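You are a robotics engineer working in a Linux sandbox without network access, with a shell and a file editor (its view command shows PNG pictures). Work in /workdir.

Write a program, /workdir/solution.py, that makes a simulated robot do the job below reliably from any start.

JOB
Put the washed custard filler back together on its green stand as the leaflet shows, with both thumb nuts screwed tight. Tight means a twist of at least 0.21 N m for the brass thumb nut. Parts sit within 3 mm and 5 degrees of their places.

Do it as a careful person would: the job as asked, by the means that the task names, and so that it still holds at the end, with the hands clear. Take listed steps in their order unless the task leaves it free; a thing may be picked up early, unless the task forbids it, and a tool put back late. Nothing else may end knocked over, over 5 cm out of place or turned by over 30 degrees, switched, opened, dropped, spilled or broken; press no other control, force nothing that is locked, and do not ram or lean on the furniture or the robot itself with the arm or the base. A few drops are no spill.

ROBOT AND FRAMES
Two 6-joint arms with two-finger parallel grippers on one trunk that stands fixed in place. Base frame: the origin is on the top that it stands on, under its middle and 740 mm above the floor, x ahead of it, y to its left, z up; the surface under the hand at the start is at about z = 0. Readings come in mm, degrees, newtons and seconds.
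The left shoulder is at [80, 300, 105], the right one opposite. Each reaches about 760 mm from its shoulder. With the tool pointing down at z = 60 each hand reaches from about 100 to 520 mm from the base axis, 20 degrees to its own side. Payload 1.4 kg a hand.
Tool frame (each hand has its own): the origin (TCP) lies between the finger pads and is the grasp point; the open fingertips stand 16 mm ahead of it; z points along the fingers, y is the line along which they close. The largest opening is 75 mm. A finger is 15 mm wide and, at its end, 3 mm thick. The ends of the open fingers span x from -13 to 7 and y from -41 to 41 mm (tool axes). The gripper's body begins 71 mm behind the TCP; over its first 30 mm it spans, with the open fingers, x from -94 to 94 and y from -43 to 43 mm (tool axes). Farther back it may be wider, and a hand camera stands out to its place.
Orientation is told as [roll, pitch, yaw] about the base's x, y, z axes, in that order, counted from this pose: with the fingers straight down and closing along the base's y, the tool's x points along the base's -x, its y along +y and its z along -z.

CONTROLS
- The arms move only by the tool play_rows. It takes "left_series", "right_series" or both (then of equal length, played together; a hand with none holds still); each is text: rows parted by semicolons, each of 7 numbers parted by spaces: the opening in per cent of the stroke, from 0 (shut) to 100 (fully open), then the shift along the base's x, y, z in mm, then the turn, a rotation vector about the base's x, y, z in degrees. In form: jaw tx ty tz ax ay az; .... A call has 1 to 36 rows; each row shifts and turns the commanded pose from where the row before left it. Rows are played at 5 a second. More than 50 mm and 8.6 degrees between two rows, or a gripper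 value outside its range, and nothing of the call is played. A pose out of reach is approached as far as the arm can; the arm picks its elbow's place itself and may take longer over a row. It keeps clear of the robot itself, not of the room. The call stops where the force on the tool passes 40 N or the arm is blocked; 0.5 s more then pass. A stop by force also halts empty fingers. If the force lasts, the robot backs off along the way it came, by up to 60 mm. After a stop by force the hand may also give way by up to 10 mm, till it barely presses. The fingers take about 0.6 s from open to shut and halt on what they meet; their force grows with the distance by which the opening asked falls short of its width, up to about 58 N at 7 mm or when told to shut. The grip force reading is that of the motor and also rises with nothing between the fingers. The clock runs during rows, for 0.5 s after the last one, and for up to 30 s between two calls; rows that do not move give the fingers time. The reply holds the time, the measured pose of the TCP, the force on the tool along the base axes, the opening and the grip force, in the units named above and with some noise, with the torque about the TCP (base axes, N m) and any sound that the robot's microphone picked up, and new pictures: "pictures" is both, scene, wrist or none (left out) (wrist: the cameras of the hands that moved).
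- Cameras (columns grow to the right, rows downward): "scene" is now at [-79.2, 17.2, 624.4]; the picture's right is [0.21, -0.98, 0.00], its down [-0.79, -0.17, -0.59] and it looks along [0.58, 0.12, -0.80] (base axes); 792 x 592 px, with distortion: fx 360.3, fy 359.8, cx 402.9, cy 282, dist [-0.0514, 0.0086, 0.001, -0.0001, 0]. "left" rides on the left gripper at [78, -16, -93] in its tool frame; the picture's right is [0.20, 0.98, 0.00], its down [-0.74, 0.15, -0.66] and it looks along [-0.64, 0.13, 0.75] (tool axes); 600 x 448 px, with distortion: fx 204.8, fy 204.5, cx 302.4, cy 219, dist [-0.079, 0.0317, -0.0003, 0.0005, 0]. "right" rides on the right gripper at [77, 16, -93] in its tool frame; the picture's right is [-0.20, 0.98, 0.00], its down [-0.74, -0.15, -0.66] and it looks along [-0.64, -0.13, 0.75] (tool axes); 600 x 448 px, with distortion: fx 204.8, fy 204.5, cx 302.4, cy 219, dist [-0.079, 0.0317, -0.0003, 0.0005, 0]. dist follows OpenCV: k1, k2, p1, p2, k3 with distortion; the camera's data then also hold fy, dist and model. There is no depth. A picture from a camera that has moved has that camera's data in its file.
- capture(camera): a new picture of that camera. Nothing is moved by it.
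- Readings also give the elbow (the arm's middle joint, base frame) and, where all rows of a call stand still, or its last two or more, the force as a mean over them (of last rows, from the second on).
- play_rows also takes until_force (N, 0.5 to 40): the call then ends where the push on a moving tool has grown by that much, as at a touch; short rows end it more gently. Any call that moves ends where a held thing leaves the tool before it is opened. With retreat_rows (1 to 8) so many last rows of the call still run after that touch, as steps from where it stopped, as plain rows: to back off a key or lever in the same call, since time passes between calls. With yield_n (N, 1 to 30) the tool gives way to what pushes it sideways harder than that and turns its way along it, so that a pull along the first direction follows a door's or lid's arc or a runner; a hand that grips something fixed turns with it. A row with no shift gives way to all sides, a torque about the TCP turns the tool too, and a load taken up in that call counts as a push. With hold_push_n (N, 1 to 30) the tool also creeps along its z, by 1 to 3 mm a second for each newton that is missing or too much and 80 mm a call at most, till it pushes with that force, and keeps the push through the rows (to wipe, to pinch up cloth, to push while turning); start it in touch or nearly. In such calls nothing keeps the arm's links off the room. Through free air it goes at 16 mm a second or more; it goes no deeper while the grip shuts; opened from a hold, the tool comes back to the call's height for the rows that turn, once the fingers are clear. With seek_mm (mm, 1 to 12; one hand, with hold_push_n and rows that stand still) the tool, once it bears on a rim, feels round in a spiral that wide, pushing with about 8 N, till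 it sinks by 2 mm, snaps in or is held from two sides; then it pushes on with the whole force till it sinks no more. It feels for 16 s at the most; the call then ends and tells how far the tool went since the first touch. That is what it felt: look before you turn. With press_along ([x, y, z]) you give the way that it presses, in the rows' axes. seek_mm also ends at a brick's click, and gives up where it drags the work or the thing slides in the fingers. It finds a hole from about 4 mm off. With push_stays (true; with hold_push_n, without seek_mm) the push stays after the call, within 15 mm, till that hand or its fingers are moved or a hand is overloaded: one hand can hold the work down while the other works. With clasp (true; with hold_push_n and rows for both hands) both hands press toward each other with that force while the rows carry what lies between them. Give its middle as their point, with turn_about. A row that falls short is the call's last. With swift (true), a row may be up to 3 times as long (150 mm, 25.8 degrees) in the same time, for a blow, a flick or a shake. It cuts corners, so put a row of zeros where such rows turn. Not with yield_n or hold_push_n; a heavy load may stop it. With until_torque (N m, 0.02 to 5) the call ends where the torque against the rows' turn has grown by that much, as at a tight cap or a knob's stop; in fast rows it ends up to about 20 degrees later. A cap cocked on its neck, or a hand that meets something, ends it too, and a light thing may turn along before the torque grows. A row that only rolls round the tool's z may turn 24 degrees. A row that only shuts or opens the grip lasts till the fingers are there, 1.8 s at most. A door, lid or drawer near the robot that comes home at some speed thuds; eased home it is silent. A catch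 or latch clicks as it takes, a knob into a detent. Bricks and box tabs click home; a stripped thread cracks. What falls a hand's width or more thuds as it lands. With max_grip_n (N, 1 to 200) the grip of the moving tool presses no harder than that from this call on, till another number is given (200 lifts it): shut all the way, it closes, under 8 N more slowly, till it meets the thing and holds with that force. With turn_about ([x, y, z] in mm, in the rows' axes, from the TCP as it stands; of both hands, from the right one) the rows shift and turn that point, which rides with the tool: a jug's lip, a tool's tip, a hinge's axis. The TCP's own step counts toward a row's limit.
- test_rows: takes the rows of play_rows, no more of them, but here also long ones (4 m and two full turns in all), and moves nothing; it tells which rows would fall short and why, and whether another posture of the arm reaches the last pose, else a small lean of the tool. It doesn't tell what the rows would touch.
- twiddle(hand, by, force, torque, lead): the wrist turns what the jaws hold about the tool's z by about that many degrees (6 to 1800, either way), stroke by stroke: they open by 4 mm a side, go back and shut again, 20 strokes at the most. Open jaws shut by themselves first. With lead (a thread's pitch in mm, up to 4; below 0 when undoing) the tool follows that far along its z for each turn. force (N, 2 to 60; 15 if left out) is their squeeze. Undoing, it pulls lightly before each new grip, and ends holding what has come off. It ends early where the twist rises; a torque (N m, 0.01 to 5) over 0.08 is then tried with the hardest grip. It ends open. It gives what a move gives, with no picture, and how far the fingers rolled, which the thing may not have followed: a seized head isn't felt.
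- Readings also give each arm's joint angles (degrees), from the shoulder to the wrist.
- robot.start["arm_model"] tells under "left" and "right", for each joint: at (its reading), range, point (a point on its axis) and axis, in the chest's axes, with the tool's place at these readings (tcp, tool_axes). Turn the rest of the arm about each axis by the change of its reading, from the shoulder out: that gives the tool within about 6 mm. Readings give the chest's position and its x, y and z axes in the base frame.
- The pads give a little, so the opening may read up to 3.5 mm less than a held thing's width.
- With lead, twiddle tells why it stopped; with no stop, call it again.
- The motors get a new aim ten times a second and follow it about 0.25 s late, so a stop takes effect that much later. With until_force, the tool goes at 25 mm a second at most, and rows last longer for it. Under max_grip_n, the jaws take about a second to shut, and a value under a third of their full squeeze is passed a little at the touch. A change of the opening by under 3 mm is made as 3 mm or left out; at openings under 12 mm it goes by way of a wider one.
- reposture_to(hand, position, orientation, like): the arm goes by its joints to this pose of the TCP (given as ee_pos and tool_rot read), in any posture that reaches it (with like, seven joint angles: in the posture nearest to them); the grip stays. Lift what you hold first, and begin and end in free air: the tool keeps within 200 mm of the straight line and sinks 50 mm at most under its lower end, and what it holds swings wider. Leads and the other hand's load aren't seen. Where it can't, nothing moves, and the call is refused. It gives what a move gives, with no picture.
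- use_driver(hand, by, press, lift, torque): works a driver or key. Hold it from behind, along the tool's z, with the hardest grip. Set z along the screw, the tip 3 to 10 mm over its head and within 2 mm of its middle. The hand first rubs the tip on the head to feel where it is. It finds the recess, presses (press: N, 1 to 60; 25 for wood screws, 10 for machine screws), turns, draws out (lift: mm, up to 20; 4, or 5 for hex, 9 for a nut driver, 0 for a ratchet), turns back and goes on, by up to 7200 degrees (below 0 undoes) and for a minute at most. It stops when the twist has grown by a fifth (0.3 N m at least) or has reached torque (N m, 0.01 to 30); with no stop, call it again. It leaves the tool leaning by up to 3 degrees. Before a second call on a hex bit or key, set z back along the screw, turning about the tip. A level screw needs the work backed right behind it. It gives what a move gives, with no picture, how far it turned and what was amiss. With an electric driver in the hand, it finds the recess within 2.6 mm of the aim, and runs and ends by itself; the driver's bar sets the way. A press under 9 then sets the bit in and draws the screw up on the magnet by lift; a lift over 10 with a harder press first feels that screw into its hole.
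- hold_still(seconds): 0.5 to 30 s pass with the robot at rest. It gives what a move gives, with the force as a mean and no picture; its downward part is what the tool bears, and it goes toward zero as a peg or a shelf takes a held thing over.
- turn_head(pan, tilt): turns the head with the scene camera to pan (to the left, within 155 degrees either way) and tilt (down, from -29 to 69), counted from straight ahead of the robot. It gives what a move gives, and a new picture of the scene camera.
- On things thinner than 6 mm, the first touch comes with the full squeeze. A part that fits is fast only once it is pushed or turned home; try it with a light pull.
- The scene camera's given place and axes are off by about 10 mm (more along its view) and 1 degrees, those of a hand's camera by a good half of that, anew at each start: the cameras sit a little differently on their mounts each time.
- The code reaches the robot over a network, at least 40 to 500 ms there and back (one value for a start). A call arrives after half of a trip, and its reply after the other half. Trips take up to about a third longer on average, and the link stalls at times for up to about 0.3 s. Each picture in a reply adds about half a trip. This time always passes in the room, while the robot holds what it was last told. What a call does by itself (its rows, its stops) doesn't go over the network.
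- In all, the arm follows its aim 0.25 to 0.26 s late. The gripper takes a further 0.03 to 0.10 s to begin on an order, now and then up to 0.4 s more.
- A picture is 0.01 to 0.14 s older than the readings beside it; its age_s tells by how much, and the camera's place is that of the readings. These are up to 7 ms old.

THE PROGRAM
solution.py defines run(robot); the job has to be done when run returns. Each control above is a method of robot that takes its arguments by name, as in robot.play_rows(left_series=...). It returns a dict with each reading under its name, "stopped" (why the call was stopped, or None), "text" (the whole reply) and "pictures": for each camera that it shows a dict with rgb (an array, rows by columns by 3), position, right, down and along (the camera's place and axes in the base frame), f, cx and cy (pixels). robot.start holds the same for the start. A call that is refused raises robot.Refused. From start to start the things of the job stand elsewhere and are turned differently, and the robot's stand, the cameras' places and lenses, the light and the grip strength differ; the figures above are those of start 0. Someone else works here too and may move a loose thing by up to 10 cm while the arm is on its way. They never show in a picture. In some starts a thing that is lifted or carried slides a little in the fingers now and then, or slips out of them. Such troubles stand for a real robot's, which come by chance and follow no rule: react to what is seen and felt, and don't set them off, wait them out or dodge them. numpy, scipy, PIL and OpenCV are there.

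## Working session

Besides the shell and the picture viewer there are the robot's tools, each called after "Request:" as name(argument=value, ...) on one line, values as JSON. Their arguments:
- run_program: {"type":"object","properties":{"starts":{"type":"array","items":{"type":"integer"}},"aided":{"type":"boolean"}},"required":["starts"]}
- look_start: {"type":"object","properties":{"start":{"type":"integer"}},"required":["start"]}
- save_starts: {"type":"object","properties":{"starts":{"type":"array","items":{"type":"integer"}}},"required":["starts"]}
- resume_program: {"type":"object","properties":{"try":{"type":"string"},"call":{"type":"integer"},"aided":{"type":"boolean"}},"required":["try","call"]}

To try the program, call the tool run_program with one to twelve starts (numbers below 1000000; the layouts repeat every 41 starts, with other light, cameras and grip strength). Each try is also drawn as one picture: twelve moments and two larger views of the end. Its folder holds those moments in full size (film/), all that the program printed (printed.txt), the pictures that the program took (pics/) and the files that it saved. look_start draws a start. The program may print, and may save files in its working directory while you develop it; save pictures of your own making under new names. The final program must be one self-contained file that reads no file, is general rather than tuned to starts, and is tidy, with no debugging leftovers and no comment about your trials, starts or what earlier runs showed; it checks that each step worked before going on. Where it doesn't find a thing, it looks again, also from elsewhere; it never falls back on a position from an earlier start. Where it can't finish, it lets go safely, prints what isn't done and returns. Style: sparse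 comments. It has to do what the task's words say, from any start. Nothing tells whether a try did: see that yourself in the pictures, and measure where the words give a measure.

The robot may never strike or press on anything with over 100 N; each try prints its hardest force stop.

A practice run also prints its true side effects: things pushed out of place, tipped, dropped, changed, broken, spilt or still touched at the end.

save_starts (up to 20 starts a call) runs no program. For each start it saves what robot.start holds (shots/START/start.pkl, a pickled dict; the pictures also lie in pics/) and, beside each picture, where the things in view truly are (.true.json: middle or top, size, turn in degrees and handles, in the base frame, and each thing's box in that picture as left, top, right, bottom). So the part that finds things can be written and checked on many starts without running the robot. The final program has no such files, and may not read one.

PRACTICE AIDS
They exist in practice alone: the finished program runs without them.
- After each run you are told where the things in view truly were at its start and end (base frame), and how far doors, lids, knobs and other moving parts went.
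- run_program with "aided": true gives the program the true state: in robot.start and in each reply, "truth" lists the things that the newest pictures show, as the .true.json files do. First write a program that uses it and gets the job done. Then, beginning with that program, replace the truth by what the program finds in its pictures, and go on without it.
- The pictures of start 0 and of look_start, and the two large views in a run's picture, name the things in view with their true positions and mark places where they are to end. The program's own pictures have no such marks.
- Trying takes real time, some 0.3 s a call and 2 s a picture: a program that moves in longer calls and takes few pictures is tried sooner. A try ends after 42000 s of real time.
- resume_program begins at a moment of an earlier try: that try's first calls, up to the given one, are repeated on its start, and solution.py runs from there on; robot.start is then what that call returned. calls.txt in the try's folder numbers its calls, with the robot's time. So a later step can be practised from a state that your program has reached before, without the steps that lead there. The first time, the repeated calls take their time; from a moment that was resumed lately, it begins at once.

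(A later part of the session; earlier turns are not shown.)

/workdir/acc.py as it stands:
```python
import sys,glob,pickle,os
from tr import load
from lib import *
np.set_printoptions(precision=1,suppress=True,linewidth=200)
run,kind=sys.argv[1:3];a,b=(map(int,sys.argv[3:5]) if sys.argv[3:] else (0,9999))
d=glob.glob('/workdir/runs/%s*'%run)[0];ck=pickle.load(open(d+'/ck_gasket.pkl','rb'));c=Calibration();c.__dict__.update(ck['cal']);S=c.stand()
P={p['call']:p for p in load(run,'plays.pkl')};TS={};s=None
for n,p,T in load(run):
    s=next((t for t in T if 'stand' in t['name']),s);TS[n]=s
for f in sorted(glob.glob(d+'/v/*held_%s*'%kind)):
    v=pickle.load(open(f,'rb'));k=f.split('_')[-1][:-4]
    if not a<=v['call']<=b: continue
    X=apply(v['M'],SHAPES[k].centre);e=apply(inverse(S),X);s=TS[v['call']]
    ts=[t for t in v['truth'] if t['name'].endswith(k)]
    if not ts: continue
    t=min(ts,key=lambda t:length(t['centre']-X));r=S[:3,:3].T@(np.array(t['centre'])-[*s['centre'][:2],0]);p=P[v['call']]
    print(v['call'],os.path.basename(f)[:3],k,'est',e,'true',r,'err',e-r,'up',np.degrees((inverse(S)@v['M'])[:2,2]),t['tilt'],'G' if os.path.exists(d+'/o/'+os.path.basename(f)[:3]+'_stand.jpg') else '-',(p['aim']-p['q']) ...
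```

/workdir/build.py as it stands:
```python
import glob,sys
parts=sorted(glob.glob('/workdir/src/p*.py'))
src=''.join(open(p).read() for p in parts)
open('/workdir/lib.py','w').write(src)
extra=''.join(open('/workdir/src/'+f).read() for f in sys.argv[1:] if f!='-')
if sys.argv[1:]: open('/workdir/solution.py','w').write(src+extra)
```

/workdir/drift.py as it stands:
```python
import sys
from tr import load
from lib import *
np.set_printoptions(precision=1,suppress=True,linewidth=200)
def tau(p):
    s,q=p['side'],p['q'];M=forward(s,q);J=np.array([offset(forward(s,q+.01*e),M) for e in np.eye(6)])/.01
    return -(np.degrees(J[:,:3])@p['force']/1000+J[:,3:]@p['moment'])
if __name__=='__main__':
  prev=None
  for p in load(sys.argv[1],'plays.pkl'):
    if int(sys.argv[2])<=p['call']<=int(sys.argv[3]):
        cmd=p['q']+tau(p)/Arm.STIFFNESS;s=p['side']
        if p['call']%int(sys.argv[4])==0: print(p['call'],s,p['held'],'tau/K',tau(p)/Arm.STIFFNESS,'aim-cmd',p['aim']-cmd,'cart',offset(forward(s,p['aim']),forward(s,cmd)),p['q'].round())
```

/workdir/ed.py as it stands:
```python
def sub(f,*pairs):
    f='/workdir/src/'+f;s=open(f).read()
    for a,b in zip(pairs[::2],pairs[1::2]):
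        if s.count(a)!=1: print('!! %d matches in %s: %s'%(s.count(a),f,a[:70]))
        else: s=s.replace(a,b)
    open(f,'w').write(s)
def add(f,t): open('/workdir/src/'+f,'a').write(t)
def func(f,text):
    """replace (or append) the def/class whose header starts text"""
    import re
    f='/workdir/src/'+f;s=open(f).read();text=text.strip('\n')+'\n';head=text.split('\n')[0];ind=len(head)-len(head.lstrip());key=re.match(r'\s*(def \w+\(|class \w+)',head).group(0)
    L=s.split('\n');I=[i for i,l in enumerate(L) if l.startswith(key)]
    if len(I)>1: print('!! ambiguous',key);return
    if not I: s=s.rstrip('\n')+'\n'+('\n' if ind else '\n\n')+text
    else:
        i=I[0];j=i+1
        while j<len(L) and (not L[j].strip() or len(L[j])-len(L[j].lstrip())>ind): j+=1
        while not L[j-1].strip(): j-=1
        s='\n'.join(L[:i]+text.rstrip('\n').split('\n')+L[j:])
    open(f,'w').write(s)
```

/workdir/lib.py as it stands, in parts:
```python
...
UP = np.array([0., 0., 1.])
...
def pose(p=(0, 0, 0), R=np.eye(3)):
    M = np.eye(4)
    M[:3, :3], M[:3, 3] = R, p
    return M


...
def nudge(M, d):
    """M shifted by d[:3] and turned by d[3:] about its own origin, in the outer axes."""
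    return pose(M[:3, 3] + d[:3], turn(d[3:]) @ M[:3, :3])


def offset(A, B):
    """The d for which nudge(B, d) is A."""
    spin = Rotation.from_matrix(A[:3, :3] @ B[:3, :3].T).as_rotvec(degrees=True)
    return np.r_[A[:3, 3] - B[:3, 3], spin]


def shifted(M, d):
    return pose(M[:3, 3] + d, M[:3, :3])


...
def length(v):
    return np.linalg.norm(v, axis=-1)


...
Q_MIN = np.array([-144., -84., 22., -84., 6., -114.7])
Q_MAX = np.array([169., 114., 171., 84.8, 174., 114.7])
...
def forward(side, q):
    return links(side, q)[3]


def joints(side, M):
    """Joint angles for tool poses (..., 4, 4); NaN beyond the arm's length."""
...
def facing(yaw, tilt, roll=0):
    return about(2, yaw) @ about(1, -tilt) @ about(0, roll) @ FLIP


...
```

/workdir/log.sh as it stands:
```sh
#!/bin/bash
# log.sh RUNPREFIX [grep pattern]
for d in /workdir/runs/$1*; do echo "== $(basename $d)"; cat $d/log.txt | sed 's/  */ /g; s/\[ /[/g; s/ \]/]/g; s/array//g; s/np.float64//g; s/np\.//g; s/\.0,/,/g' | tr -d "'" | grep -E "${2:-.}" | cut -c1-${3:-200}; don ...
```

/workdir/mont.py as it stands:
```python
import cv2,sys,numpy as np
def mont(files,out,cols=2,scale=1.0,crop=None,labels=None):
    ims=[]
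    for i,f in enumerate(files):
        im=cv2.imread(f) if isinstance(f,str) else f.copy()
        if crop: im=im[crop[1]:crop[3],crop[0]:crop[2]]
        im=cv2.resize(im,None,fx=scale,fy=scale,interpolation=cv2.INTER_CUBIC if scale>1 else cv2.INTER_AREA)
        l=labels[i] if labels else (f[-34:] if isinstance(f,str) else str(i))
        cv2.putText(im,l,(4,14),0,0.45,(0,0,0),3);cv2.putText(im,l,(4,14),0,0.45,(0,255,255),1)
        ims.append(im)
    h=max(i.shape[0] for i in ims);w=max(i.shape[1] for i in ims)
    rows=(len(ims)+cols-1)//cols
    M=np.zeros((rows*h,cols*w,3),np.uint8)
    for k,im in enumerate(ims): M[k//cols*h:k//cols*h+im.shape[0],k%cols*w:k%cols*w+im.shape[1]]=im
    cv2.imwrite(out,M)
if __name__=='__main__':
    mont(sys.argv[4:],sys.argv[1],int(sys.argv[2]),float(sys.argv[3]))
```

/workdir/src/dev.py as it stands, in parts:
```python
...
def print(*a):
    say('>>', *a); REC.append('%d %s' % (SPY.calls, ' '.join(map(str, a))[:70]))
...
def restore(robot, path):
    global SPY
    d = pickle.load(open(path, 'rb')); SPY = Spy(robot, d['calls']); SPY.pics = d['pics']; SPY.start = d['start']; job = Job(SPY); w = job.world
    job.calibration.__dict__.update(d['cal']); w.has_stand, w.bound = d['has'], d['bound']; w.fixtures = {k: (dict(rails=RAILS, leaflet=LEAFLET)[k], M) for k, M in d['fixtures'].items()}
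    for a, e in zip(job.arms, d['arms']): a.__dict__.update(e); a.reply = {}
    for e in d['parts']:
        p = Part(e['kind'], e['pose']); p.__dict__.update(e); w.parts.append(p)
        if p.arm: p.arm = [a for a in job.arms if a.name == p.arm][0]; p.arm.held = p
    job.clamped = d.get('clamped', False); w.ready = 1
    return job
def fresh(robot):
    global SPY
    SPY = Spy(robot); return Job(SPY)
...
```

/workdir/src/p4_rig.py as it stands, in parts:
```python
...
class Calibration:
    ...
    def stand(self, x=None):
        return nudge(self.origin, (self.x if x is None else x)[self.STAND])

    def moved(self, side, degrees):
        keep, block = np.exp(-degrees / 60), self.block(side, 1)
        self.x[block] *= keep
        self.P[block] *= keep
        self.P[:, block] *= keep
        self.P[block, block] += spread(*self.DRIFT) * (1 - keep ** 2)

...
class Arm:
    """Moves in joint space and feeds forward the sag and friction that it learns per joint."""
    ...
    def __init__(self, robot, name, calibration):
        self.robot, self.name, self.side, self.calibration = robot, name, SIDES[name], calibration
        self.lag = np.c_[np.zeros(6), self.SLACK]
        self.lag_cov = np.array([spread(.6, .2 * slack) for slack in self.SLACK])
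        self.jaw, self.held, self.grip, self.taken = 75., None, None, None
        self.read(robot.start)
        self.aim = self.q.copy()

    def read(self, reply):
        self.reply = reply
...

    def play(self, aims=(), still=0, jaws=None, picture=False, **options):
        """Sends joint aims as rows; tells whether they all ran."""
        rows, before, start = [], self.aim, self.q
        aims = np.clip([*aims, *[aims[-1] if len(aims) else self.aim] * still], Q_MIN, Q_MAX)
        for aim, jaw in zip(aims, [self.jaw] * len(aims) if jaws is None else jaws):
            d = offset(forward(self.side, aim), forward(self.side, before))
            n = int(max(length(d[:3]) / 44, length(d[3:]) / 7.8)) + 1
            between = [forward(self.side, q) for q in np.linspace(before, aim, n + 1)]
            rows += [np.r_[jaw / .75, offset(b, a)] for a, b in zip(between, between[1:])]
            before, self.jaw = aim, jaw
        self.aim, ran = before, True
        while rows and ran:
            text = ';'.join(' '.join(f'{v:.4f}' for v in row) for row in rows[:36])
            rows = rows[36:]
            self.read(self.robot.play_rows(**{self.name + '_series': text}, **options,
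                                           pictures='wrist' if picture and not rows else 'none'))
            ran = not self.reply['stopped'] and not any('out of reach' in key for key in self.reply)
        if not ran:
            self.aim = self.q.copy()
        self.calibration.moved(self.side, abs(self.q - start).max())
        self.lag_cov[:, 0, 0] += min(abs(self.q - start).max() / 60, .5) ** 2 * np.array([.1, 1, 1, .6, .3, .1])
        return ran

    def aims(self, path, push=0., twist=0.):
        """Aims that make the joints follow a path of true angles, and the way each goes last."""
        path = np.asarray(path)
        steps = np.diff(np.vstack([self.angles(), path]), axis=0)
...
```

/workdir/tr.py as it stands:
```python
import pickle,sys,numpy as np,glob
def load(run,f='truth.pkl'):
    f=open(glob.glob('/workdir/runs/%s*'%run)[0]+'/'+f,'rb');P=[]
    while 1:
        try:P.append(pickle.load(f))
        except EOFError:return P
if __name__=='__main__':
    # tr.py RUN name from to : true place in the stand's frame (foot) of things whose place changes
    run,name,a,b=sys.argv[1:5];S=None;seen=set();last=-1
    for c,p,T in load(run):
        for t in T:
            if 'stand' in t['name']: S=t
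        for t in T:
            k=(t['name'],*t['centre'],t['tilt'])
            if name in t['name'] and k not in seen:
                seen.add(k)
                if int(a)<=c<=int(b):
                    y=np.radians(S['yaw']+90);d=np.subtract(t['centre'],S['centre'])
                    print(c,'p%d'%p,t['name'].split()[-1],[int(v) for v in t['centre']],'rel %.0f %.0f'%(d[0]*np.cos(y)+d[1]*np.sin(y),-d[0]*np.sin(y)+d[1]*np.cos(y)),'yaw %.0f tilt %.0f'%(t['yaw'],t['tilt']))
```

```bash
cd /workdir; python acc.py 046_start3 nozzle | awk 'NR<12 || NR%5==0'; python tr.py 046_start3 nozzle 60 112; python acc.py 046_start4 nozzle | awk 'NR<12 || NR%5==0'
```

```text
65 026 nozzle est [ 41.2  10.9 138.3] true [ 37.2   7.3 137. ] err [4.  3.7 1.3] up [-8.1 -0.8] 9 G [ 5.9  2.  -0.4  5.3 -8.   1.8]
70 027 nozzle est [ 43.8   9.9 129.4] true [ 37.1   3.3 127. ] err [6.7 6.7 2.4] up [-7.3 -1.7] 8 G [  8.9  -0.1   1.6   5.6 -11.2   3.5]
75 028 nozzle est [ 46.6  12.  127.7] true [ 37.1   2.3 126. ] err [9.6 9.7 1.7] up [-8.8 -0.8] 9 G [ 12.    0.5   2.   10.7 -18.    4.9]
80 029 nozzle est [ 46.3  10.4 127.1] true [ 37.    1.3 125. ] err [9.2 9.1 2.1] up [-8.8 -0.7] 9 G [ 11.8   0.6   1.7  11.2 -17.9   4.6]
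87 030 nozzle est [ 26.3   9.3 134.4] true [ 30.   -2.6 132. ] err [-3.6 11.9  2.4] up [-7.4  0.5] 7 G [ 13.8   2.5   2.   15.9 -28.7   5.7]
92 031 nozzle est [ 24.8   8.5 115. ] true [ 32.2   9.4 114. ] err [-7.4 -0.9  1. ] up [  7.1 -10.3] 13 G [-0.2 -1.2  0.1  0.7 -0.1  0.1]
96 032 nozzle est [  0.5   0.2 112.6] true [  8.    1.8 112. ] err [-7.5 -1.7  0.6] up [ 0.7 -0.2] 0 G [-0.5  0.9  0.2 -0.4  0.3  0. ]
103 033 nozzle est [  0.6  -0.8 114.5] true [  9.    0.8 114. ] err [-8.4 -1.6  0.5] up [-0. -0.] 1 G [-0.7  0.9  0.4 -0.8  0.5  0.1]
108 034 nozzle est [  0.9   0.  113.2] true [  9.    0.8 113. ] err [-8.2 -0.8  0.2] up [0.3 0. ] 0 G [-0.4  0.9  0.4 -0.9  0.6 -0.1]
112 035 nozzle est [ -1.6   0.3 114.2] true [  6.    0.9 113. ] err [-7.6 -0.6  1.2] up [-0.1 -0.2] 0 G [-0.4  1.1  0.2 -0.6  0.7  0.1]
119 036 nozzle est [ -2.1   0.2 112.5] true [  6.    1.9 112. ] err [-8.1 -1.7  0.5] up [ 0.4 -0.1] 0 G [-1.1  1.1  0.4 -0.9  0.5 -0.2]
142 040 nozzle est [ -1.5  -2.8 113.7] true [  7.   -1.1 113. ] err [-8.5 -1.6  0.7] up [ 0.6 -0.6] 1 G [-1.   0.7  0.7 -1.2  0.3 -0.7]
171 045 nozzle est [ -3.8   2.5 111. ] true [  6.1   4.9 110. ] err [-9.9 -2.4  1. ] up [-1.8  1.3] 3 G [-2.5  1.1  0.3 -1.3 -0.5 -1.5]
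199 050 nozzle est [  0.2 -76.  111.9] true [  9.5 -73.2 111. ] err [-9.4 -2.8  0.9] up [-1.   0.8] 2 - [-2.   1.   0.6 -1.6 -0.5 -1.8]
227 055 nozzle est [  1.5 -76.  114.1] true [  9.5 -75.2 112. ] err [-8.  -0.8  2.1] up [ 0.2 -0.1] 0 - [-0.7 -2.1  1.5 -2.6 -0.3 -1.4]
251 060 nozzle est [  2.4 -77.9 115.8] true [ 10.5 -76.2 114. ] err [-8.  -1.7  1.8] up [ 0.2 -0. ] 0 - [-0.2 -2.   2.1 -3.3 -0.4 -1.6]
280 065 nozzle est [  0.7 -76.8 115.3] true [  8.5 -74.2 114. ] err [-7.8 -2.7  1.3] up [-0.  -0.1] 1 - [-0.4  0.4  1.7 -2.8 -0.4 -1.3]
307 070 nozzle est [ -1.3 -75.2 112. ] true [  5.5 -74.1 111. ] err [-6.8 -1.1  1. ] up [ 0.3 -0.4] 0 - [ 1.4  0.5  1.  -2.3  0.4 -1.1]
333 075 nozzle est [  3.1 -72.6 113.3] true [  8.6 -72.2 112. ] err [-5.5 -0.4  1.3] up [-1.2  1.4] 2 - [ 2.7  1.3  0.  -1.2  1.2 -1. ]
379 088 nozzle est [ -2.7   2.4 125.6] true [  3.1   2.9 124. ] err [-5.8 -0.5  1.6] up [ 0.2 -0.6] 1 G [ 0.4 -1.2  0.6  0.4 -0.9 -1. ]
63 p25 nozzle [482, 167, 26] rel 118 161 yaw -133 tilt 2
64 p25 nozzle [482, 167, 65] rel 118 161 yaw -133 tilt 2
65 p26 nozzle [404, 12, 137] rel 37 7 yaw -160 tilt 9
66 p26 nozzle [404, 9, 130] rel 37 4 yaw -161 tilt 8
67 p26 nozzle [404, 9, 129] rel 37 4 yaw -161 tilt 8
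68 p26 nozzle [404, 9, 128] rel 37 4 yaw -161 tilt 8
69 p26 nozzle [404, 8, 128] rel 37 3 yaw -161 tilt 8
70 p27 nozzle [404, 8, 127] rel 37 3 yaw -161 tilt 8
71 p27 nozzle [404, 8, 127] rel 37 3 yaw -161 tilt 9
72 p27 nozzle [404, 7, 126] rel 37 2 yaw -161 tilt 9
77 p28 nozzle [404, 6, 126] rel 37 1 yaw -160 tilt 9
78 p28 nozzle [404, 6, 125] rel 37 1 yaw -160 tilt 9
81 p29 nozzle [404, 5, 125] rel 38 0 yaw -160 tilt 10
82 p29 nozzle [404, 5, 125] rel 38 0 yaw -160 tilt 9
83 p29 nozzle [404, 4, 124] rel 38 -1 yaw -161 tilt 10
85 p29 nozzle [404, 4, 123] rel 38 -1 yaw -160 tilt 9
86 p29 nozzle [381, 2, 132] rel 29 -3 yaw -162 tilt 7
88 p30 nozzle [355, 1, 135] rel 20 -2 yaw -163 tilt 3
89 p30 nozzle [238, -9, 112] rel 11 -9 yaw -164 tilt 32
90 p30 nozzle [289, -7, 106] rel 62 -8 yaw -163 tilt 28
91 p30 nozzle [392, 14, 114] rel 32 9 yaw -158 tilt 13
93 p31 nozzle [365, 10, 110] rel 5 6 yaw -160 tilt 2
94 p31 nozzle [368, 4, 110] rel 8 -0 yaw -160 tilt 0
95 p31 nozzle [368, 6, 112] rel 8 2 yaw -160 tilt 0
97 p32 nozzle [367, 5, 110] rel 7 1 yaw -160 tilt 1
98 p32 nozzle [364, 9, 110] rel 4 5 yaw -161 tilt 1
99 p32 nozzle [368, 6, 113] rel 8 2 yaw -160 tilt 1
100 p32 nozzle [370, 6, 112] rel 10 2 yaw -160 tilt 0
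101 p32 nozzle [369, 5, 113] rel 9 1 yaw -161 tilt 1
102 p32 nozzle [369, 5, 114] rel 9 1 yaw -160 tilt 0
103 p33 nozzle [369, 5, 114] rel 9 1 yaw -160 tilt 1
104 p33 nozzle [370, 5, 113] rel 10 1 yaw -160 tilt 1
105 p33 nozzle [368, 5, 111] rel 8 1 yaw -160 tilt 0
106 p33 nozzle [370, 6, 114] rel 10 2 yaw -160 tilt 1
107 p33 nozzle [369, 5, 113] rel 9 1 yaw -160 tilt 0
109 p34 nozzle [369, 6, 110] rel 9 2 yaw -161 tilt 1
110 p34 nozzle [365, 10, 112] rel 5 6 yaw -160 tilt 1
111 p34 nozzle [366, 6, 113] rel 6 2 yaw -160 tilt 0
112 p35 nozzle [366, 5, 113] rel 6 1 yaw -160 tilt 0
53 024 nozzle est [ 37.9  49.7 136.8] true [ 37.8  49.4 137. ] err [ 0.1  0.3 -0.2] up [-7.3  6.8] 10 G [-6.2  1.5 -0.3 -3.3 13.3 -3.4]
58 025 nozzle est [ 37.4  50.6 134.6] true [ 36.7  50.3 134. ] err [0.7 0.3 0.6] up [-5.   6.8] 9 G [-6.   2.6  1.9 -7.8 22.  -2.1]
63 026 nozzle est [ 37.3  51.3 134.5] true [ 36.6  51.3 134. ] err [0.7 0.  0.5] up [-5.4  6.6] 9 G [-5.5  2.5  1.9 -8.  22.2 -1.9]
68 027 nozzle est [ 37.1  51.7 134.4] true [ 36.6  51.3 135. ] err [ 0.5  0.4 -0.6] up [-5.4  6.7] 9 G [-5.1  2.4  2.  -8.1 22.3 -2.1]
76 028 nozzle est [ 37.1  52.2 134.5] true [ 36.6  51.3 135. ] err [ 0.5  0.9 -0.5] up [-5.6  7. ] 9 G [-4.5  2.5  1.9 -8.  22.7 -1.7]
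81 029 nozzle est [ 36.9  52.6 134.4] true [ 36.5  52.3 135. ] err [ 0.4  0.3 -0.6] up [-5.8  7.4] 9 G [-3.6  2.4  1.9 -8.1 23.6 -1.4]
86 030 nozzle est [ 37.   53.  134.4] true [ 36.5  52.3 135. ] err [ 0.5  0.7 -0.6] up [-6.2  7.1] 9 G [-3.7  2.1  2.2 -8.6 23.5 -1.2]
93 031 nozzle est [ 37.1  53.3 134.4] true [ 36.4  53.3 135. ] err [ 0.7 -0.  -0.6] up [-5.4  6.7] 9 G [-4.4  2.3  2.1 -8.2 22.3 -1.6]
98 032 nozzle est [ 36.8  53.8 134.4] true [ 36.4  53.3 135. ] err [ 0.4  0.5 -0.6] up [-5.6  6.8] 9 G [-3.9  2.2  2.2 -8.3 22.5 -1.4]
103 033 nozzle est [ 36.8  54.1 134.4] true [ 36.4  53.3 135. ] err [ 0.4  0.8 -0.6] up [-5.6  6.7] 9 G [-4.1  2.2  2.2 -8.4 22.3 -1.5]
110 034 nozzle est [ 37.   55.3 134.8] true [ 37.2  55.4 135. ] err [-0.2 -0.1 -0.2] up [-6.4  6.6] 9 G [-3.7  2.1  2.3 -9.2 22.8 -1.2]
132 038 nozzle est [ 36.8  58.1 135.3] true [ 36.9  57.4 136. ] err [-0.2  0.7 -0.7] up [-7.   7.5] 10 G [-1.2  1.8  2.6 -9.7 24.5 -0.2]
161 043 nozzle est [ 36.5  59.8 135. ] true [ 36.7  59.4 136. ] err [-0.3  0.4 -1. ] up [-6.4  7.3] 9 G [-1.1  1.7  2.6 -9.5 23.8 -0.4]
188 048 nozzle est [ 36.6  62.  135.6] true [ 36.6  60.4 136. ] err [ 0.   1.6 -0.4] up [-7.7  6.8] 10 G [  0.5   1.7   2.7 -11.1  23.9  -0.2]
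217 053 nozzle est [ 36.3  64.8 135.9] true [ 36.3  63.4 137. ] err [ 0.   1.4 -1.1] up [-7.8  7.7] 11 G [  1.7   1.8   2.6 -10.8  25.   -0.6]
296 070 nozzle est [  0.5  72.5 124.3] true [  0.4  69.5 121. ] err [0.1 3.  3.3] up [-1.1  2.7] 3 G [ 0.3  0.3  0.4  1.1  1.8 -0.5]
```

```bash
cd /workdir && ls runs/046_start3/film runs/046_start4/film; python mont.py /tmp/m.png 2 0.8 runs/046_start3/o/026_held.jpg runs/046_start4/o/024_held.jpg; ./log.sh 046_start3 . 150 | sed -n 5,14p; ./log.sh 046_start4 . 150 | sed -n 5,22p; ./py drift.py 046_start3 64 66 1;  ./py drift.py 046_start4 52 54 1
```

```text
runs/046_start3/film:
00_0s.png
01_110s.png
02_291s.png
03_697s.png
04_1061s.png
05_1612s.png
06_2447s.png
07_3008s.png
08_3697s.png
09_4541s.png
10_5581s.png
11_6597s.png

runs/046_start4/film:
00_0s.png
01_64s.png
02_157s.png
03_248s.png
04_389s.png
05_608s.png
06_934s.png
07_1154s.png
08_1342s.png
09_1456s.png
10_1588s.png
11_1672s.png
[16 84s p12] scan hand [barrel] -> [barrel] 0.5s
[16 84s p12] scan hand [barrel] -> [barrel] 0.1s
[16 84s p12] scan hand [barrel] -> [barrel] 0.5s
[16 84s p12] scan hand [barrel] -> [] 0.4s
[16 84s p12] parts [(gasket, 300, -312, 16, 1.5), (plate, 390, -312, 16, 1.5), (rack, 322, 297, 1, 1.6), (bar, 204, -230, 0, 1.9), (valve, 292, 228, 2
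[16 84s p12] checkpoint ready
[23 110s p14] pick (gasket, right, [299, -312, 17.0], 35/-66)
[53 194s p22] on_seat (gasket, 0, -2.7)
[53 194s p22] checkpoint gasket
[64 227s p25] pick (nozzle, left, [478, 165, 2.0], 17)
[16 78s p12] checkpoint ready
[26 110s p15] pick (gasket, right, [302, -413, 16.0], 10/1)
[43 161s p21] on_seat (gasket, 0, -3.2)
[43 161s p21] checkpoint gasket
[52 186s p23] pick (nozzle, right, [183, -102, 1.0], 10)
[224 782s p54] >> the nozzle does not go in
[231 805s p56] gauge False [-0.12 -0. 0.26] jump [-0. 0. 0. 0. -0. -0.] stand [362.07 -105.86] 173.59
[232 810s p56] !! play_rows stopped in row 17 (right hand): the held thing left the tool; the commanded pose is now the measured one {}
[236 822s p57] weigh nozzle False [0.07 -0.07 0.3] jump [0. 0. 0. 0. 0. 0.] foot [31.3 -86.54 89.28] up [-4.96 0.89]
[236 822s p57] >> the nozzle is not in the fingers
[241 839s p60] !! play_rows None {heard: thud}
[241 839s p60] on_seat (nozzle, -76, 29.0)
[263 880s p62] push False
[265 883s p63] on_seat (nozzle, -76, 3.0)
[283 916s p65] push False
[285 920s p66] on_seat (nozzle, -76, -1.4)
[295 946s p69] pick (nozzle, right, [146, -6, -0.0], 10)
[308 974s p73] on_seat (nozzle, 76, 0.9)
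64 1 nozzle tau/K [ 0.3 -0.6 -1.1 -6.9 -0.8  0.6] aim-cmd [-0.4  1.5  0.   7.6  0.6 -0.8] cart [-28.9  15.2 -17.5   3.7   8.4  -0.2] [18. 33. 68. 62. 93.  5.]
65 1 nozzle tau/K [ 1.7  0.5  0.1 -1.6 -5.6  3.2] aim-cmd [ 0.4  1.5 -0.7  6.3  0.4 -1.7] cart [-17.1  15.8 -12.3   5.7   4.5  -1.9] [43. 29. 59. 69. 96.  1.]
66 1 nozzle tau/K [ 2.7  1.7  2.2 11.5 -9.1  5.1] aim-cmd [ 0.4 -1.5 -0.3 -6.4  1.6 -2.4] cart [ 21.3 -17.4  11.7  -4.5  -7.2  -2.4] [44. 28. 62. 66. 97.  1.]
52 -1 nozzle tau/K [ 0.1 -0.3 -0.4 -0.2 -0.8  0.3] aim-cmd [-0.3 -1.  -0.8  1.4  0.9 -0.4] cart [ 2.1 -3.9  7.3 -0.2 -1.   0. ] [ 57.  -7. 118.  60.  91.  -0.]
53 -1 nozzle tau/K [-1.9  0.9 -0.2 -7.8  9.4 -5.1] aim-cmd [-0.2  0.8 -0.2  4.8 -0.7  2.2] cart [-18.8  -5.5  -3.9  -1.1   5.4  -2.3] [ 25.  10.  85.  78.  81. -11.]
54 -1 nozzle tau/K [-2.2  3.4  2.3 -6.  11.7 -4.4] aim-cmd [ 0.1 -0.9  0.3 -1.3  2.6  2.4] cart [ 4.8 -3.4  4.4 -1.2 -2.8 -2.7] [ 25.   8.  88.  76.  83. -10.]
```

View /tmp/m.png

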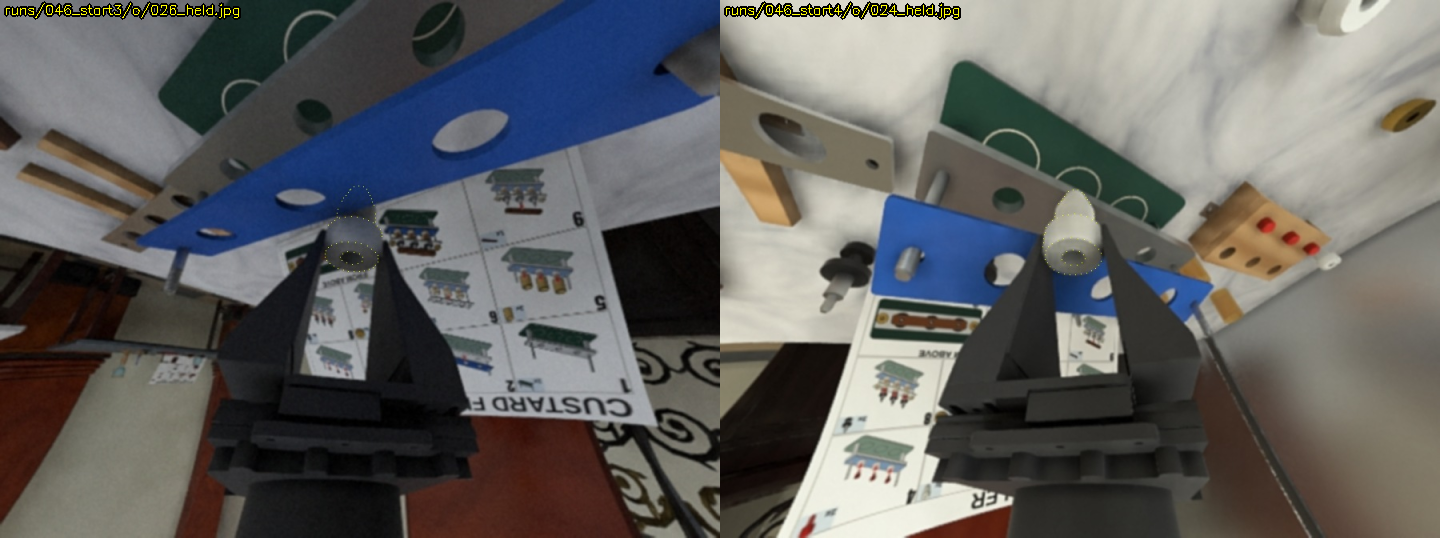

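```bash
cd /workdir && python tr.py 046_start3 gasket 20 66; python acc.py 046_start3 gasket; python tr.py 046_start4 gasket 20 52;  python acc.py 046_start4 gasket; python tr.py 046_start5 gasket 20 52;python tr.py 046_start0 gasket 20 40
```

```text
23 p14 gasket [305, -310, 57] rel -67 -313 yaw -89 tilt 0
24 p14 gasket [373, -15, 223] rel 6 -19 yaw 81 tilt 6
25 p15 gasket [364, 6, 185] rel -3 2 yaw 92 tilt 1
26 p15 gasket [367, 4, 167] rel 0 0 yaw 91 tilt 1
27 p15 gasket [367, 6, 172] rel 0 2 yaw 91 tilt 0
28 p15 gasket [367, 4, 164] rel 0 0 yaw 91 tilt 0
29 p15 gasket [363, 5, 172] rel -4 1 yaw 91 tilt 0
30 p16 gasket [364, 5, 172] rel -3 1 yaw 91 tilt 0
31 p16 gasket [364, 5, 174] rel -3 1 yaw 91 tilt 1
32 p16 gasket [366, 4, 170] rel -1 0 yaw 91 tilt 0
33 p16 gasket [366, 5, 174] rel -1 1 yaw 91 tilt 1
34 p16 gasket [366, 5, 172] rel -1 1 yaw 91 tilt 0
35 p17 gasket [367, 5, 172] rel 0 1 yaw 91 tilt 0
36 p17 gasket [366, 3, 175] rel -1 -1 yaw 91 tilt 1
37 p17 gasket [367, 5, 173] rel 0 1 yaw 91 tilt 0
38 p17 gasket [366, 4, 171] rel -1 0 yaw 91 tilt 1
39 p17 gasket [366, 4, 174] rel -1 0 yaw 91 tilt 0
41 p18 gasket [366, 3, 170] rel -1 -1 yaw 91 tilt 1
42 p18 gasket [366, 6, 178] rel -1 2 yaw 91 tilt 0
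43 p18 gasket [367, 4, 173] rel 0 0 yaw 91 tilt 1
44 p18 gasket [366, 4, 174] rel -1 0 yaw 91 tilt 1
45 p18 gasket [366, 5, 173] rel -1 1 yaw 91 tilt 1
46 p19 gasket [366, 5, 172] rel -1 1 yaw 91 tilt 1
47 p19 gasket [367, 4, 159] rel 0 0 yaw 91 tilt 1
48 p19 gasket [367, 4, 146] rel 0 0 yaw 91 tilt 5
50 p19 gasket [367, 4, 141] rel 0 0 yaw 91 tilt 5
52 p21 gasket [367, 4, 141] rel 0 0 yaw 91 tilt 6
53 p22 gasket [367, 4, 141] rel 0 0 yaw 91 tilt 11
65 p26 gasket [367, 4, 142] rel 0 0 yaw 91 tilt 15
66 p26 gasket [367, 4, 141] rel 0 0 yaw 91 tilt 17
25 015 gasket est [ -1.7   1.2 186.4] true [ -3.    2.1 185. ] err [ 1.2 -0.9  1.4] up [-0.5 -0.6] 1 - [ 0.7  1.4 -1.4  1.3 -1.3 -0.9]
30 016 gasket est [ -3.    0.8 174.2] true [ -3.    1.1 172. ] err [ 0.  -0.2  2.2] up [ 0.1 -0.4] 0 - [-0.  -1.6  0.4 -1.1  0.5  0.4]
35 017 gasket est [  0.5   0.5 173.8] true [  0.   1. 172.] err [ 0.5 -0.5  1.8] up [ 0.1 -0.2] 0 - [ 0.5 -1.6  0.1 -0.5  1.1  0.2]
40 018 gasket est [ -0.5  -0.6 175.6] true [ -1.   0. 174.] err [ 0.5 -0.6  1.6] up [ 0.  -0.2] 0 - [ 0.5 -1.5  0.5 -1.4  1.1  0.5]
46 019 gasket est [ -0.4   0.1 174.4] true [ -1.   1. 172.] err [ 0.5 -0.9  2.4] up [-0.3  0.1] 1 - [ 0.2 -1.5  0.8 -1.5  0.5  0.4]
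26 p15 gasket [304, -409, 58] rel -27 -309 yaw -90 tilt 1
27 p15 gasket [415, -152, 276] rel 57 -41 yaw 74 tilt 29
28 p16 gasket [363, -105, 184] rel 0 0 yaw 84 tilt 8
29 p16 gasket [364, -103, 172] rel 1 2 yaw 84 tilt 5
30 p16 gasket [364, -104, 171] rel 1 1 yaw 84 tilt 5
31 p16 gasket [363, -103, 171] rel -0 2 yaw 84 tilt 5
32 p16 gasket [363, -103, 172] rel -0 2 yaw 84 tilt 5
34 p17 gasket [363, -103, 172] rel -0 2 yaw 84 tilt 6
35 p17 gasket [363, -104, 173] rel -0 1 yaw 84 tilt 6
37 p18 gasket [363, -104, 164] rel -0 1 yaw 84 tilt 4
38 p18 gasket [363, -105, 142] rel 0 0 yaw 84 tilt 8
42 p20 gasket [363, -105, 142] rel 0 0 yaw 84 tilt 9
43 p21 gasket [363, -105, 142] rel 0 0 yaw 84 tilt 11
28 016 gasket est [  0.3   1.6 184.4] true [  0.   0. 184.] err [0.3 1.6 0.4] up [ 7.3 -0.3] 8 - [ 1.1  0.5  0.8  0.3 -0.9 -0.9]
33 017 gasket est [  0.1  -0.5 172.2] true [  0.2  -2.  172. ] err [-0.1  1.5  0.2] up [5.  0.1] 5 - [ 1.1 -1.3  0.5 -0.6  1.6  0.9]
36 018 gasket est [  0.1   0.3 173.3] true [  0.1  -1.  173. ] err [-0.1  1.3  0.3] up [ 5.5 -0.3] 6 - [ 1.  -1.5  0.7 -0.8  1.2  0.3]
23 p15 gasket [306, -410, 18] rel -97 -321 yaw -90 tilt 0
24 p15 gasket [306, -410, 57] rel -97 -321 yaw -90 tilt 0
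25 p16 gasket [362, -78, 184] rel -1 2 yaw -82 tilt 1
26 p16 gasket [362, -80, 170] rel -1 0 yaw -83 tilt 1
27 p16 gasket [363, -81, 173] rel -0 -1 yaw -83 tilt 1
28 p16 gasket [363, -80, 173] rel 0 0 yaw -83 tilt 1
29 p16 gasket [363, -81, 174] rel -0 -1 yaw -82 tilt 0
31 p17 gasket [362, -80, 171] rel -1 0 yaw -83 tilt 0
32 p17 gasket [362, -80, 172] rel -1 0 yaw -82 tilt 1
33 p17 gasket [361, -81, 172] rel -2 -1 yaw -82 tilt 1
34 p17 gasket [362, -80, 173] rel -1 0 yaw -82 tilt 0
36 p18 gasket [362, -81, 173] rel -1 -1 yaw -82 tilt 1
37 p18 gasket [362, -80, 173] rel -1 0 yaw -82 tilt 1
38 p18 gasket [362, -81, 172] rel -1 -1 yaw -83 tilt 1
39 p18 gasket [362, -80, 174] rel -1 0 yaw -83 tilt 0
41 p19 gasket [362, -81, 170] rel -1 -1 yaw -82 tilt 2
42 p19 gasket [362, -82, 177] rel -1 -2 yaw -82 tilt 1
43 p19 gasket [362, -81, 173] rel -1 -1 yaw -83 tilt 0
44 p20 gasket [362, -81, 174] rel -1 -1 yaw -82 tilt 1
45 p20 gasket [362, -81, 162] rel -1 -1 yaw -83 tilt 0
46 p20 gasket [363, -80, 88] rel 0 0 yaw -83 tilt 2
48 p20 gasket [363, -80, 82] rel 0 0 yaw -83 tilt 0
25 p14 gasket [254, -260, 60] rel -61 -310 yaw -90 tilt 0
26 p15 gasket [315, 47, 185] rel 0 -3 yaw -90 tilt 1
27 p15 gasket [317, 51, 170] rel 2 1 yaw -90 tilt 0
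28 p15 gasket [317, 51, 172] rel 2 1 yaw -90 tilt 0
29 p15 gasket [315, 50, 174] rel 0 0 yaw -90 tilt 0
32 p16 gasket [315, 50, 164] rel 0 0 yaw -90 tilt 0
33 p16 gasket [315, 50, 90] rel 0 0 yaw -90 tilt 3
35 p16 gasket [315, 50, 82] rel 0 0 yaw -90 tilt 0
```

```bash
cd /workdir
cat > /tmp/e1.py <<'EOF'
from ed import *
sub('p4_rig.py','''        self.aim = self.q.copy()

    def read''','''        self.anchor()

    def anchor(self):
        self.aim, self.sent = self.q.copy(), forward(self.side, self.q)

    def read''')
func('p4_rig.py','''
    def play(self, aims=(), still=0, jaws=None, picture=False, **options):
        """Sends joint aims as rows, whose shifts count in tenths of a millimetre; tells whether they all ran."""
        rows, start, ran = [], self.q, True
        aims = np.clip([*aims, *[aims[-1] if len(aims) else self.aim] * still], Q_MIN, Q_MAX)
        for before, aim, jaw in zip([self.aim, *aims], aims, [self.jaw] * len(aims) if jaws is None else jaws):
            d = offset(forward(self.side, aim), forward(self.side, before))
            rows += [(jaw, q) for q in np.linspace(before, aim, int(max(length(d[:3]) / 44, length(d[3:]) / 7.8)) + 2)[1:]]
        while rows and ran:
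            series, sent = [], self.sent
            for jaw, aim in rows[:36]:
                d = offset(forward(self.side, aim), sent)
                d = np.r_[d[:3].round(1), d[3:].round(2)]
                series.append(' '.join(f'{v:.2f}' for v in (jaw / .75, *d)))
                sent = nudge(sent, d)
            rows = rows[36:]
            self.read(self.robot.play_rows(**{self.name + '_series': ';'.join(series)}, **options,
                                           pictures='wrist' if picture and not rows else 'none'))
            self.jaw, self.aim, self.sent = jaw, aim, sent
            ran = not self.reply['stopped'] and not any('out of reach' in key for key in self.reply)
        if not ran:
            self.anchor()
        self.calibration.moved(self.side, abs(self.q - start).max())
        self.lag_cov[:, 0, 0] += min(abs(self.q - start).max() / 60, .5) ** 2 * np.array([.1, 1, 1, .6, .3, .1])
        return ran
''')
sub('dev.py',"a.__dict__.update(e); a.reply = {}","a.sent = forward(a.side, e['aim']); a.__dict__.update(e); a.reply = {}")
EOF
./py /tmp/e1.py
cat > src/x1.py <<'EOF'

def run(robot):
    global VERBOSE
    VERBOSE = False; job = fresh(robot); arm = job.arms[1]; out = []
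    def go(tag, aims, still=1):
        arm.play(aims, still); out.append((tag, arm.aim.copy(), arm.q.copy()))
    for pi, (x, y, tilt, yaw) in enumerate(((400, -300, 25, 0), (500, -330, 35, 30), (330, -280, 17, -40))):
        M = pose([x, y, 170], facing(yaw, tilt)); q0 = joints(-1, M); down = (joints(-1, shifted(M, -10 * UP)) - q0) / 10
        way = np.where(abs(down) > .01, np.sign(down), 1); step = way * np.maximum(abs(down), .04)
        go((pi, 'go', 0, 0), np.linspace(arm.aim, q0, 10))
        for rep, (rows, still) in enumerate(((3, 1), (3, 1), (3, 1), (8, 1), (8, 1), (1, 1), (3, 4))):
            back = q0 - way * (Arm.SLACK * 1.5 + .7); top = q0 + way * Arm.SLACK * 1.2
            go((pi, 'back', rep, 0), np.linspace(arm.aim, back, 6)[1:])
            go((pi, 'top', rep, 0), np.linspace(back, top, 7)[1:], still)
            for k in range(5): go((pi, 'step', rep, k), np.linspace(arm.aim, arm.aim + 4 * step, rows + 1)[1:], still)
    pickle.dump(out, open('out.pkl', 'wb'))
EOF
python build.py dev.py x1.py && python -c "import solution" && echo ok
```

```text
ok
```

Request:
run_program(starts=[0], aided=true)

```text
start 0: the program ran to its end; ended at 297 s after 150 calls; force stops 0; side effects: none; picture: runs/048_start0/film.png
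truly, at the start (base frame, mm): custard filler stand middle [315.0, 50.0, 84.0], turned -90.0 degrees; white nozzle middle [408.0, 368.0, 26.0], turned 17.0 degrees; white nozzle middle [209.0, 99.0, 26.0], turned -172.0 degrees; white nozzle middle [131.0, 104.0, 26.0], turned -152.0 degrees; blue gasket middle [255.0, -260.0, 18.0], turned -90.0 degrees; red valve middle [245.0, 420.0, 42.0], turned -90.0 degrees; red valve middle [245.0, 350.0, 42.0], turned -90.0 degrees; red valve middle [245.0, 280.0, 42.0], turned -90.0 degrees; amber barrel middle [355.0, 473.0, 31.0], turned 30.0 degrees; amber barrel middle [208.0, 32.0, 31.0], turned 175.0 degrees; amber barrel middle [167.0, 487.0, 31.0], turned -76.0 degrees; clamp plate middle [345.0, -260.0, 19.0], turned -90.0 degrees; wooden push bar middle [460.0, -266.0, 21.0], turned 52.0 degrees; black piston middle [490.0, -60.0, 44.0], turned -4.0 degrees; black piston middle [452.0, 250.0, 44.0], turned -57.0 degrees; black piston middle [461.0, 91.0, 44.0], turned 20.0 degrees
truly, at the end (base frame, mm): custard filler stand middle [315.0, 50.0, 84.0], turned -90.0 degrees; white nozzle middle [408.0, 368.0, 26.0], turned 17.0 degrees; white nozzle middle [209.0, 99.0, 26.0], turned -172.0 degrees; white nozzle middle [131.0, 104.0, 26.0], turned -152.0 degrees; blue gasket middle [255.0, -260.0, 18.0], turned -90.0 degrees; red valve middle [245.0, 420.0, 42.0], turned -90.0 degrees; red valve middle [245.0, 350.0, 42.0], turned -90.0 degrees; red valve middle [245.0, 280.0, 42.0], turned -90.0 degrees; amber barrel middle [355.0, 473.0, 31.0], turned 30.0 degrees; amber barrel middle [208.0, 32.0, 31.0], turned 175.0 degrees; amber barrel middle [167.0, 487.0, 31.0], turned -76.0 degrees; clamp plate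 middle [345.0, -260.0, 19.0], turned -90.0 degrees; wooden push bar middle [460.0, -266.0, 21.0], turned 52.0 degrees; black piston middle [490.0, -60.0, 44.0], turned -4.0 degrees; black piston middle [452.0, 250.0, 44.0], turned -57.0 degrees; black piston middle [461.0, 91.0, 44.0], turned 20.0 degrees
```

```bash
cd /workdir; cat > /tmp/d.py <<'EOF'
from lib import *
import pickle
np.set_printoptions(precision=2,suppress=True,linewidth=200)
O=pickle.load(open('/workdir/runs/048_start0/out.pkl','rb'))
for pi in range(3):
  print('posture',[q.round() for t,a,q in O if t[0]==pi][0])
  for rep in range(7):
    R=[(t,a,q) for t,a,q in O if t[0]==pi and t[2]==rep and t[1]!='go']
    if rep in (0,1,3) and pi<2:
        for t,a,q in R: print('  ',rep,t[1],a-q)
    ref=[(a-q) for t,a,q in O if t[:3]==(pi,'top',0)][0]
    print(rep,' '.join(str(offset(forward(-1,q),forward(-1,a-ref))[:3].round(1)) for t,a,q in R[1:]))
EOF
./py /tmp/d.py
```

```text
posture [ 0.  3. 92. 61. 89.  1.]
   0 back [-0.45  0.83 -0.94  0.74 -0.82 -0.72]
   0 top [ 0.41 -1.01  0.46 -0.49  0.85  0.73]
   0 step [ 0.57 -1.15  0.79 -0.73  1.01  0.89]
   0 step [ 0.47 -1.04  0.56 -0.55  1.06  0.82]
   0 step [ 0.53 -1.2   0.86 -0.74  1.03  0.8 ]
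   0 step [ 0.4  -1.41  1.2  -0.92  0.73  0.61]
   0 step [ 0.53 -1.42  1.05 -0.81  0.88  0.74]
0 [0. 0. 0.] [ 0.4 -0.6  0.7] [0.2 0.2 0.3] [ 0.6 -0.2  0.9] [ 1.4 -0.2  1.3] [ 1.3 -0.6  0.6]
   1 back [-0.43  0.89 -1.09  0.74 -0.91 -0.7 ]
   1 top [ 0.32 -1.29  0.87 -0.72  0.79  0.83]
   1 step [ 0.34 -1.38  1.09 -0.9   0.76  0.78]
   1 step [ 0.45 -1.55  1.1  -0.87  0.94  0.99]
   1 step [ 0.46 -1.51  1.19 -0.96  1.05  0.83]
   1 step [ 0.25 -1.43  1.08 -0.89  0.61  0.56]
   1 step [ 0.32 -1.47  1.01 -0.93  0.7   0.55]
1 [0.8 0.3 0.4] [1.  0.1 0.9] [ 1.3 -0.2 -0. ] [1.2 0.2 0.7] [1.1 0.4 0.6] [ 0.7  0.2 -0. ]
2 [ 1.2  0.  -0.1] [1.1 0.1 0.6] [ 1.3 -0.1  1. ] [ 1.5 -0.1  0.9] [ 1.7 -0.1  0.6] [0.8 0.3 1.4]
   3 back [-0.4   1.15 -1.31  0.8  -0.74 -0.77]
   3 top [ 0.35 -1.4   0.97 -1.    0.83  0.68]
   3 step [ 0.44 -1.59  1.18 -1.08  0.96  0.78]
   3 step [ 0.27 -1.27  0.84 -0.61  0.76  0.82]
   3 step [ 0.32 -1.23  0.74 -0.59  0.77  0.88]
   3 step [ 0.39 -1.26  1.04 -0.92  0.79  0.51]
   3 step [ 0.46 -1.19  0.99 -0.89  0.86  0.5 ]
3 [ 0.1  0.3 -0. ] [0.8 0.1 0. ] [1.2 0.5 0.5] [0.8 0.2 0.2] [0.7 0.1 1.3] [ 0.6 -0.1  1.5]
4 [ 1.2 -0.6  0.7] [ 1.1 -0.7  0.6] [ 1.  -0.4  1.3] [1.1 0.4 1.4] [0.9 0.8 1.5] [1.4 0.1 1.9]
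5 [0.4 0.2 1.3] [ 0.8 -0.   1.4] [0.5 0.6 0.5] [ 0.1  0.9 -0. ] [0.1 0.7 0.7] [ 0.3  0.6 -0.1]
6 [ 0.8 -0.5  1.3] [ 0.5 -0.2  1. ] [ 0.5 -0.6  1.2] [-0.1  0.4  0.7] [0.3 0.4 0.4] [0.8 0.4 0.3]
posture [ -8.  19.  75.  56.  70. -32.]
   0 back [-0.28  0.96 -0.83  0.68 -0.75 -0.7 ]
   0 top [ 0.33 -1.76  1.22 -0.98  0.67  0.61]
   0 step [ 0.39 -1.72  1.09 -0.98  0.76  0.63]
   0 step [ 0.37 -1.47  0.51 -0.55  0.75  0.6 ]
   0 step [ 0.5  -1.44  0.53 -0.51  0.95  0.7 ]
   0 step [ 0.32 -1.62  0.87 -0.74  0.63  0.77]
   0 step [ 0.37 -1.43  0.53 -0.57  0.74  0.82]
0 [0. 0. 0.] [-0.5 -0.1 -0.4] [-1.   0.1 -1.3] [-0.8 -0.4 -0.8] [-0.3 -0.1 -0.7] [-1.  -0.1 -1. ]
   1 back [-0.27  1.25 -1.32  1.1  -0.85 -0.76]
   1 top [ 0.36 -1.63  1.03 -1.06  0.67  0.76]
   1 step [ 0.35 -1.84  1.26 -1.12  0.7   0.79]
   1 step [ 0.33 -1.76  1.22 -0.97  0.74  0.74]
   1 step [ 0.4  -1.58  0.87 -0.92  0.89  0.86]
   1 step [ 0.47 -1.71  0.91 -0.82  1.01  0.93]
   1 step [ 0.32 -1.56  0.9  -0.64  0.49  0.47]
1 [-1.  -0.1 -0.2] [-0.3 -0.1 -0.5] [0.1 0.1 0.1] [-1.   0.1 -0.5] [-0.4 -0.2 -1. ] [-0.  -0.3  0. ]
2 [-0.5  0.2  0.1] [-1.   0.1 -0. ] [-0.8  0.  -0.5] [-0.6  0.3 -0.6] [-0.4  0.2 -1.2] [-0.4  0.1 -1. ]
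   3 back [-0.2   1.29 -1.38  0.93 -0.61 -0.56]
   3 top [ 0.36 -1.57  0.76 -0.76  0.91  0.82]
   3 step [ 0.53 -1.62  0.75 -0.69  1.03  0.89]
   3 step [ 0.45 -1.61  0.84 -0.66  0.99  0.81]
   3 step [ 0.43 -1.42  0.71 -0.82  0.73  0.84]
   3 step [ 0.35 -1.53  0.68 -0.5   0.8   0.83]
   3 step [ 0.43 -1.59  0.83 -0.7   0.91  0.87]
3 [-0.7  0.5 -0.8] [-0.5 -0.6 -1. ] [-0.1 -0.1 -0.4] [-1.3 -0.5 -0.2] [-0.1  0.1 -0.7] [-0.3 -0.2 -0.5]
4 [-0.5  0.3  0. ] [ 0.1  0.1 -0.4] [-0.3  0.3  0.7] [-0.6 -0.1 -1.1] [-0.8 -0.6 -0.4] [-0.4 -0.3  2.4]
5 [-0.9  0.9  0.3] [-1.4  0.3 -0.3] [-1.5  0.3 -0.8] [-0.4  0.9  0.1] [-1.2  0.1  0. ] [-0.2  0.4  0.3]
6 [-0.2  0.1 -0.6] [-0.5  0.  -0.3] [-0.4  0.1 -1.2] [-1.4 -0.4 -1.5] [-0.4  0.1 -0.4] [-0.2 -0.2  0.1]
posture [  5.  -3.  97.  74. 101.  43.]
0 [0. 0. 0.] [-0.6  0.2  0.3] [-0.3  1.3 -0.2] [-0.9  0.6 -0.2] [-1.   0.3  0.3] [-1.1  0.4  0.1]
1 [-1.  -0.3  0.4] [-0.7 -0.1 -0.4] [-0.5  0.3  1.2] [-0.7  0.1  0.6] [-0.7  0.4  0.3] [-0.8  0.5  0. ]
2 [-0.3  0.3  0.2] [-1.2  0.2 -0.3] [-0.3  0.7 -0.7] [-1.4  0.8  0.6] [-0.6  0.6  1.3] [-0.7  1.5  0.5]
3 [-0.5  0.3 -0.7] [-0.7  0.6  0.3] [-0.9  0.2 -0.4] [-0.7 -0.1 -0.5] [-0.3  0.4  1. ] [-0.1  0.2  0.3]
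4 [0.1 0.6 0.1] [0.2 0.5 0.5] [-0.2  0.1  0.8] [-0.8  0.3  0. ] [-0.2  0.7 -0.1] [-0.9  0.5  0.9]
5 [-0.8  0.5  0.3] [-1.6 -0.1 -0.2] [-0.5  0.1  0.6] [-1.  -0.   0.1] [-0.3  0.2 -0. ] [-0.5  0.8  0.2]
6 [-1.4  0.2 -0.3] [-1.4  0.4 -0.6] [-1.5  0.7 -0.5] [-0.5  0.5  0.1] [-0.3  0.2  0.6] [-0.4  0.7  0.3]
```

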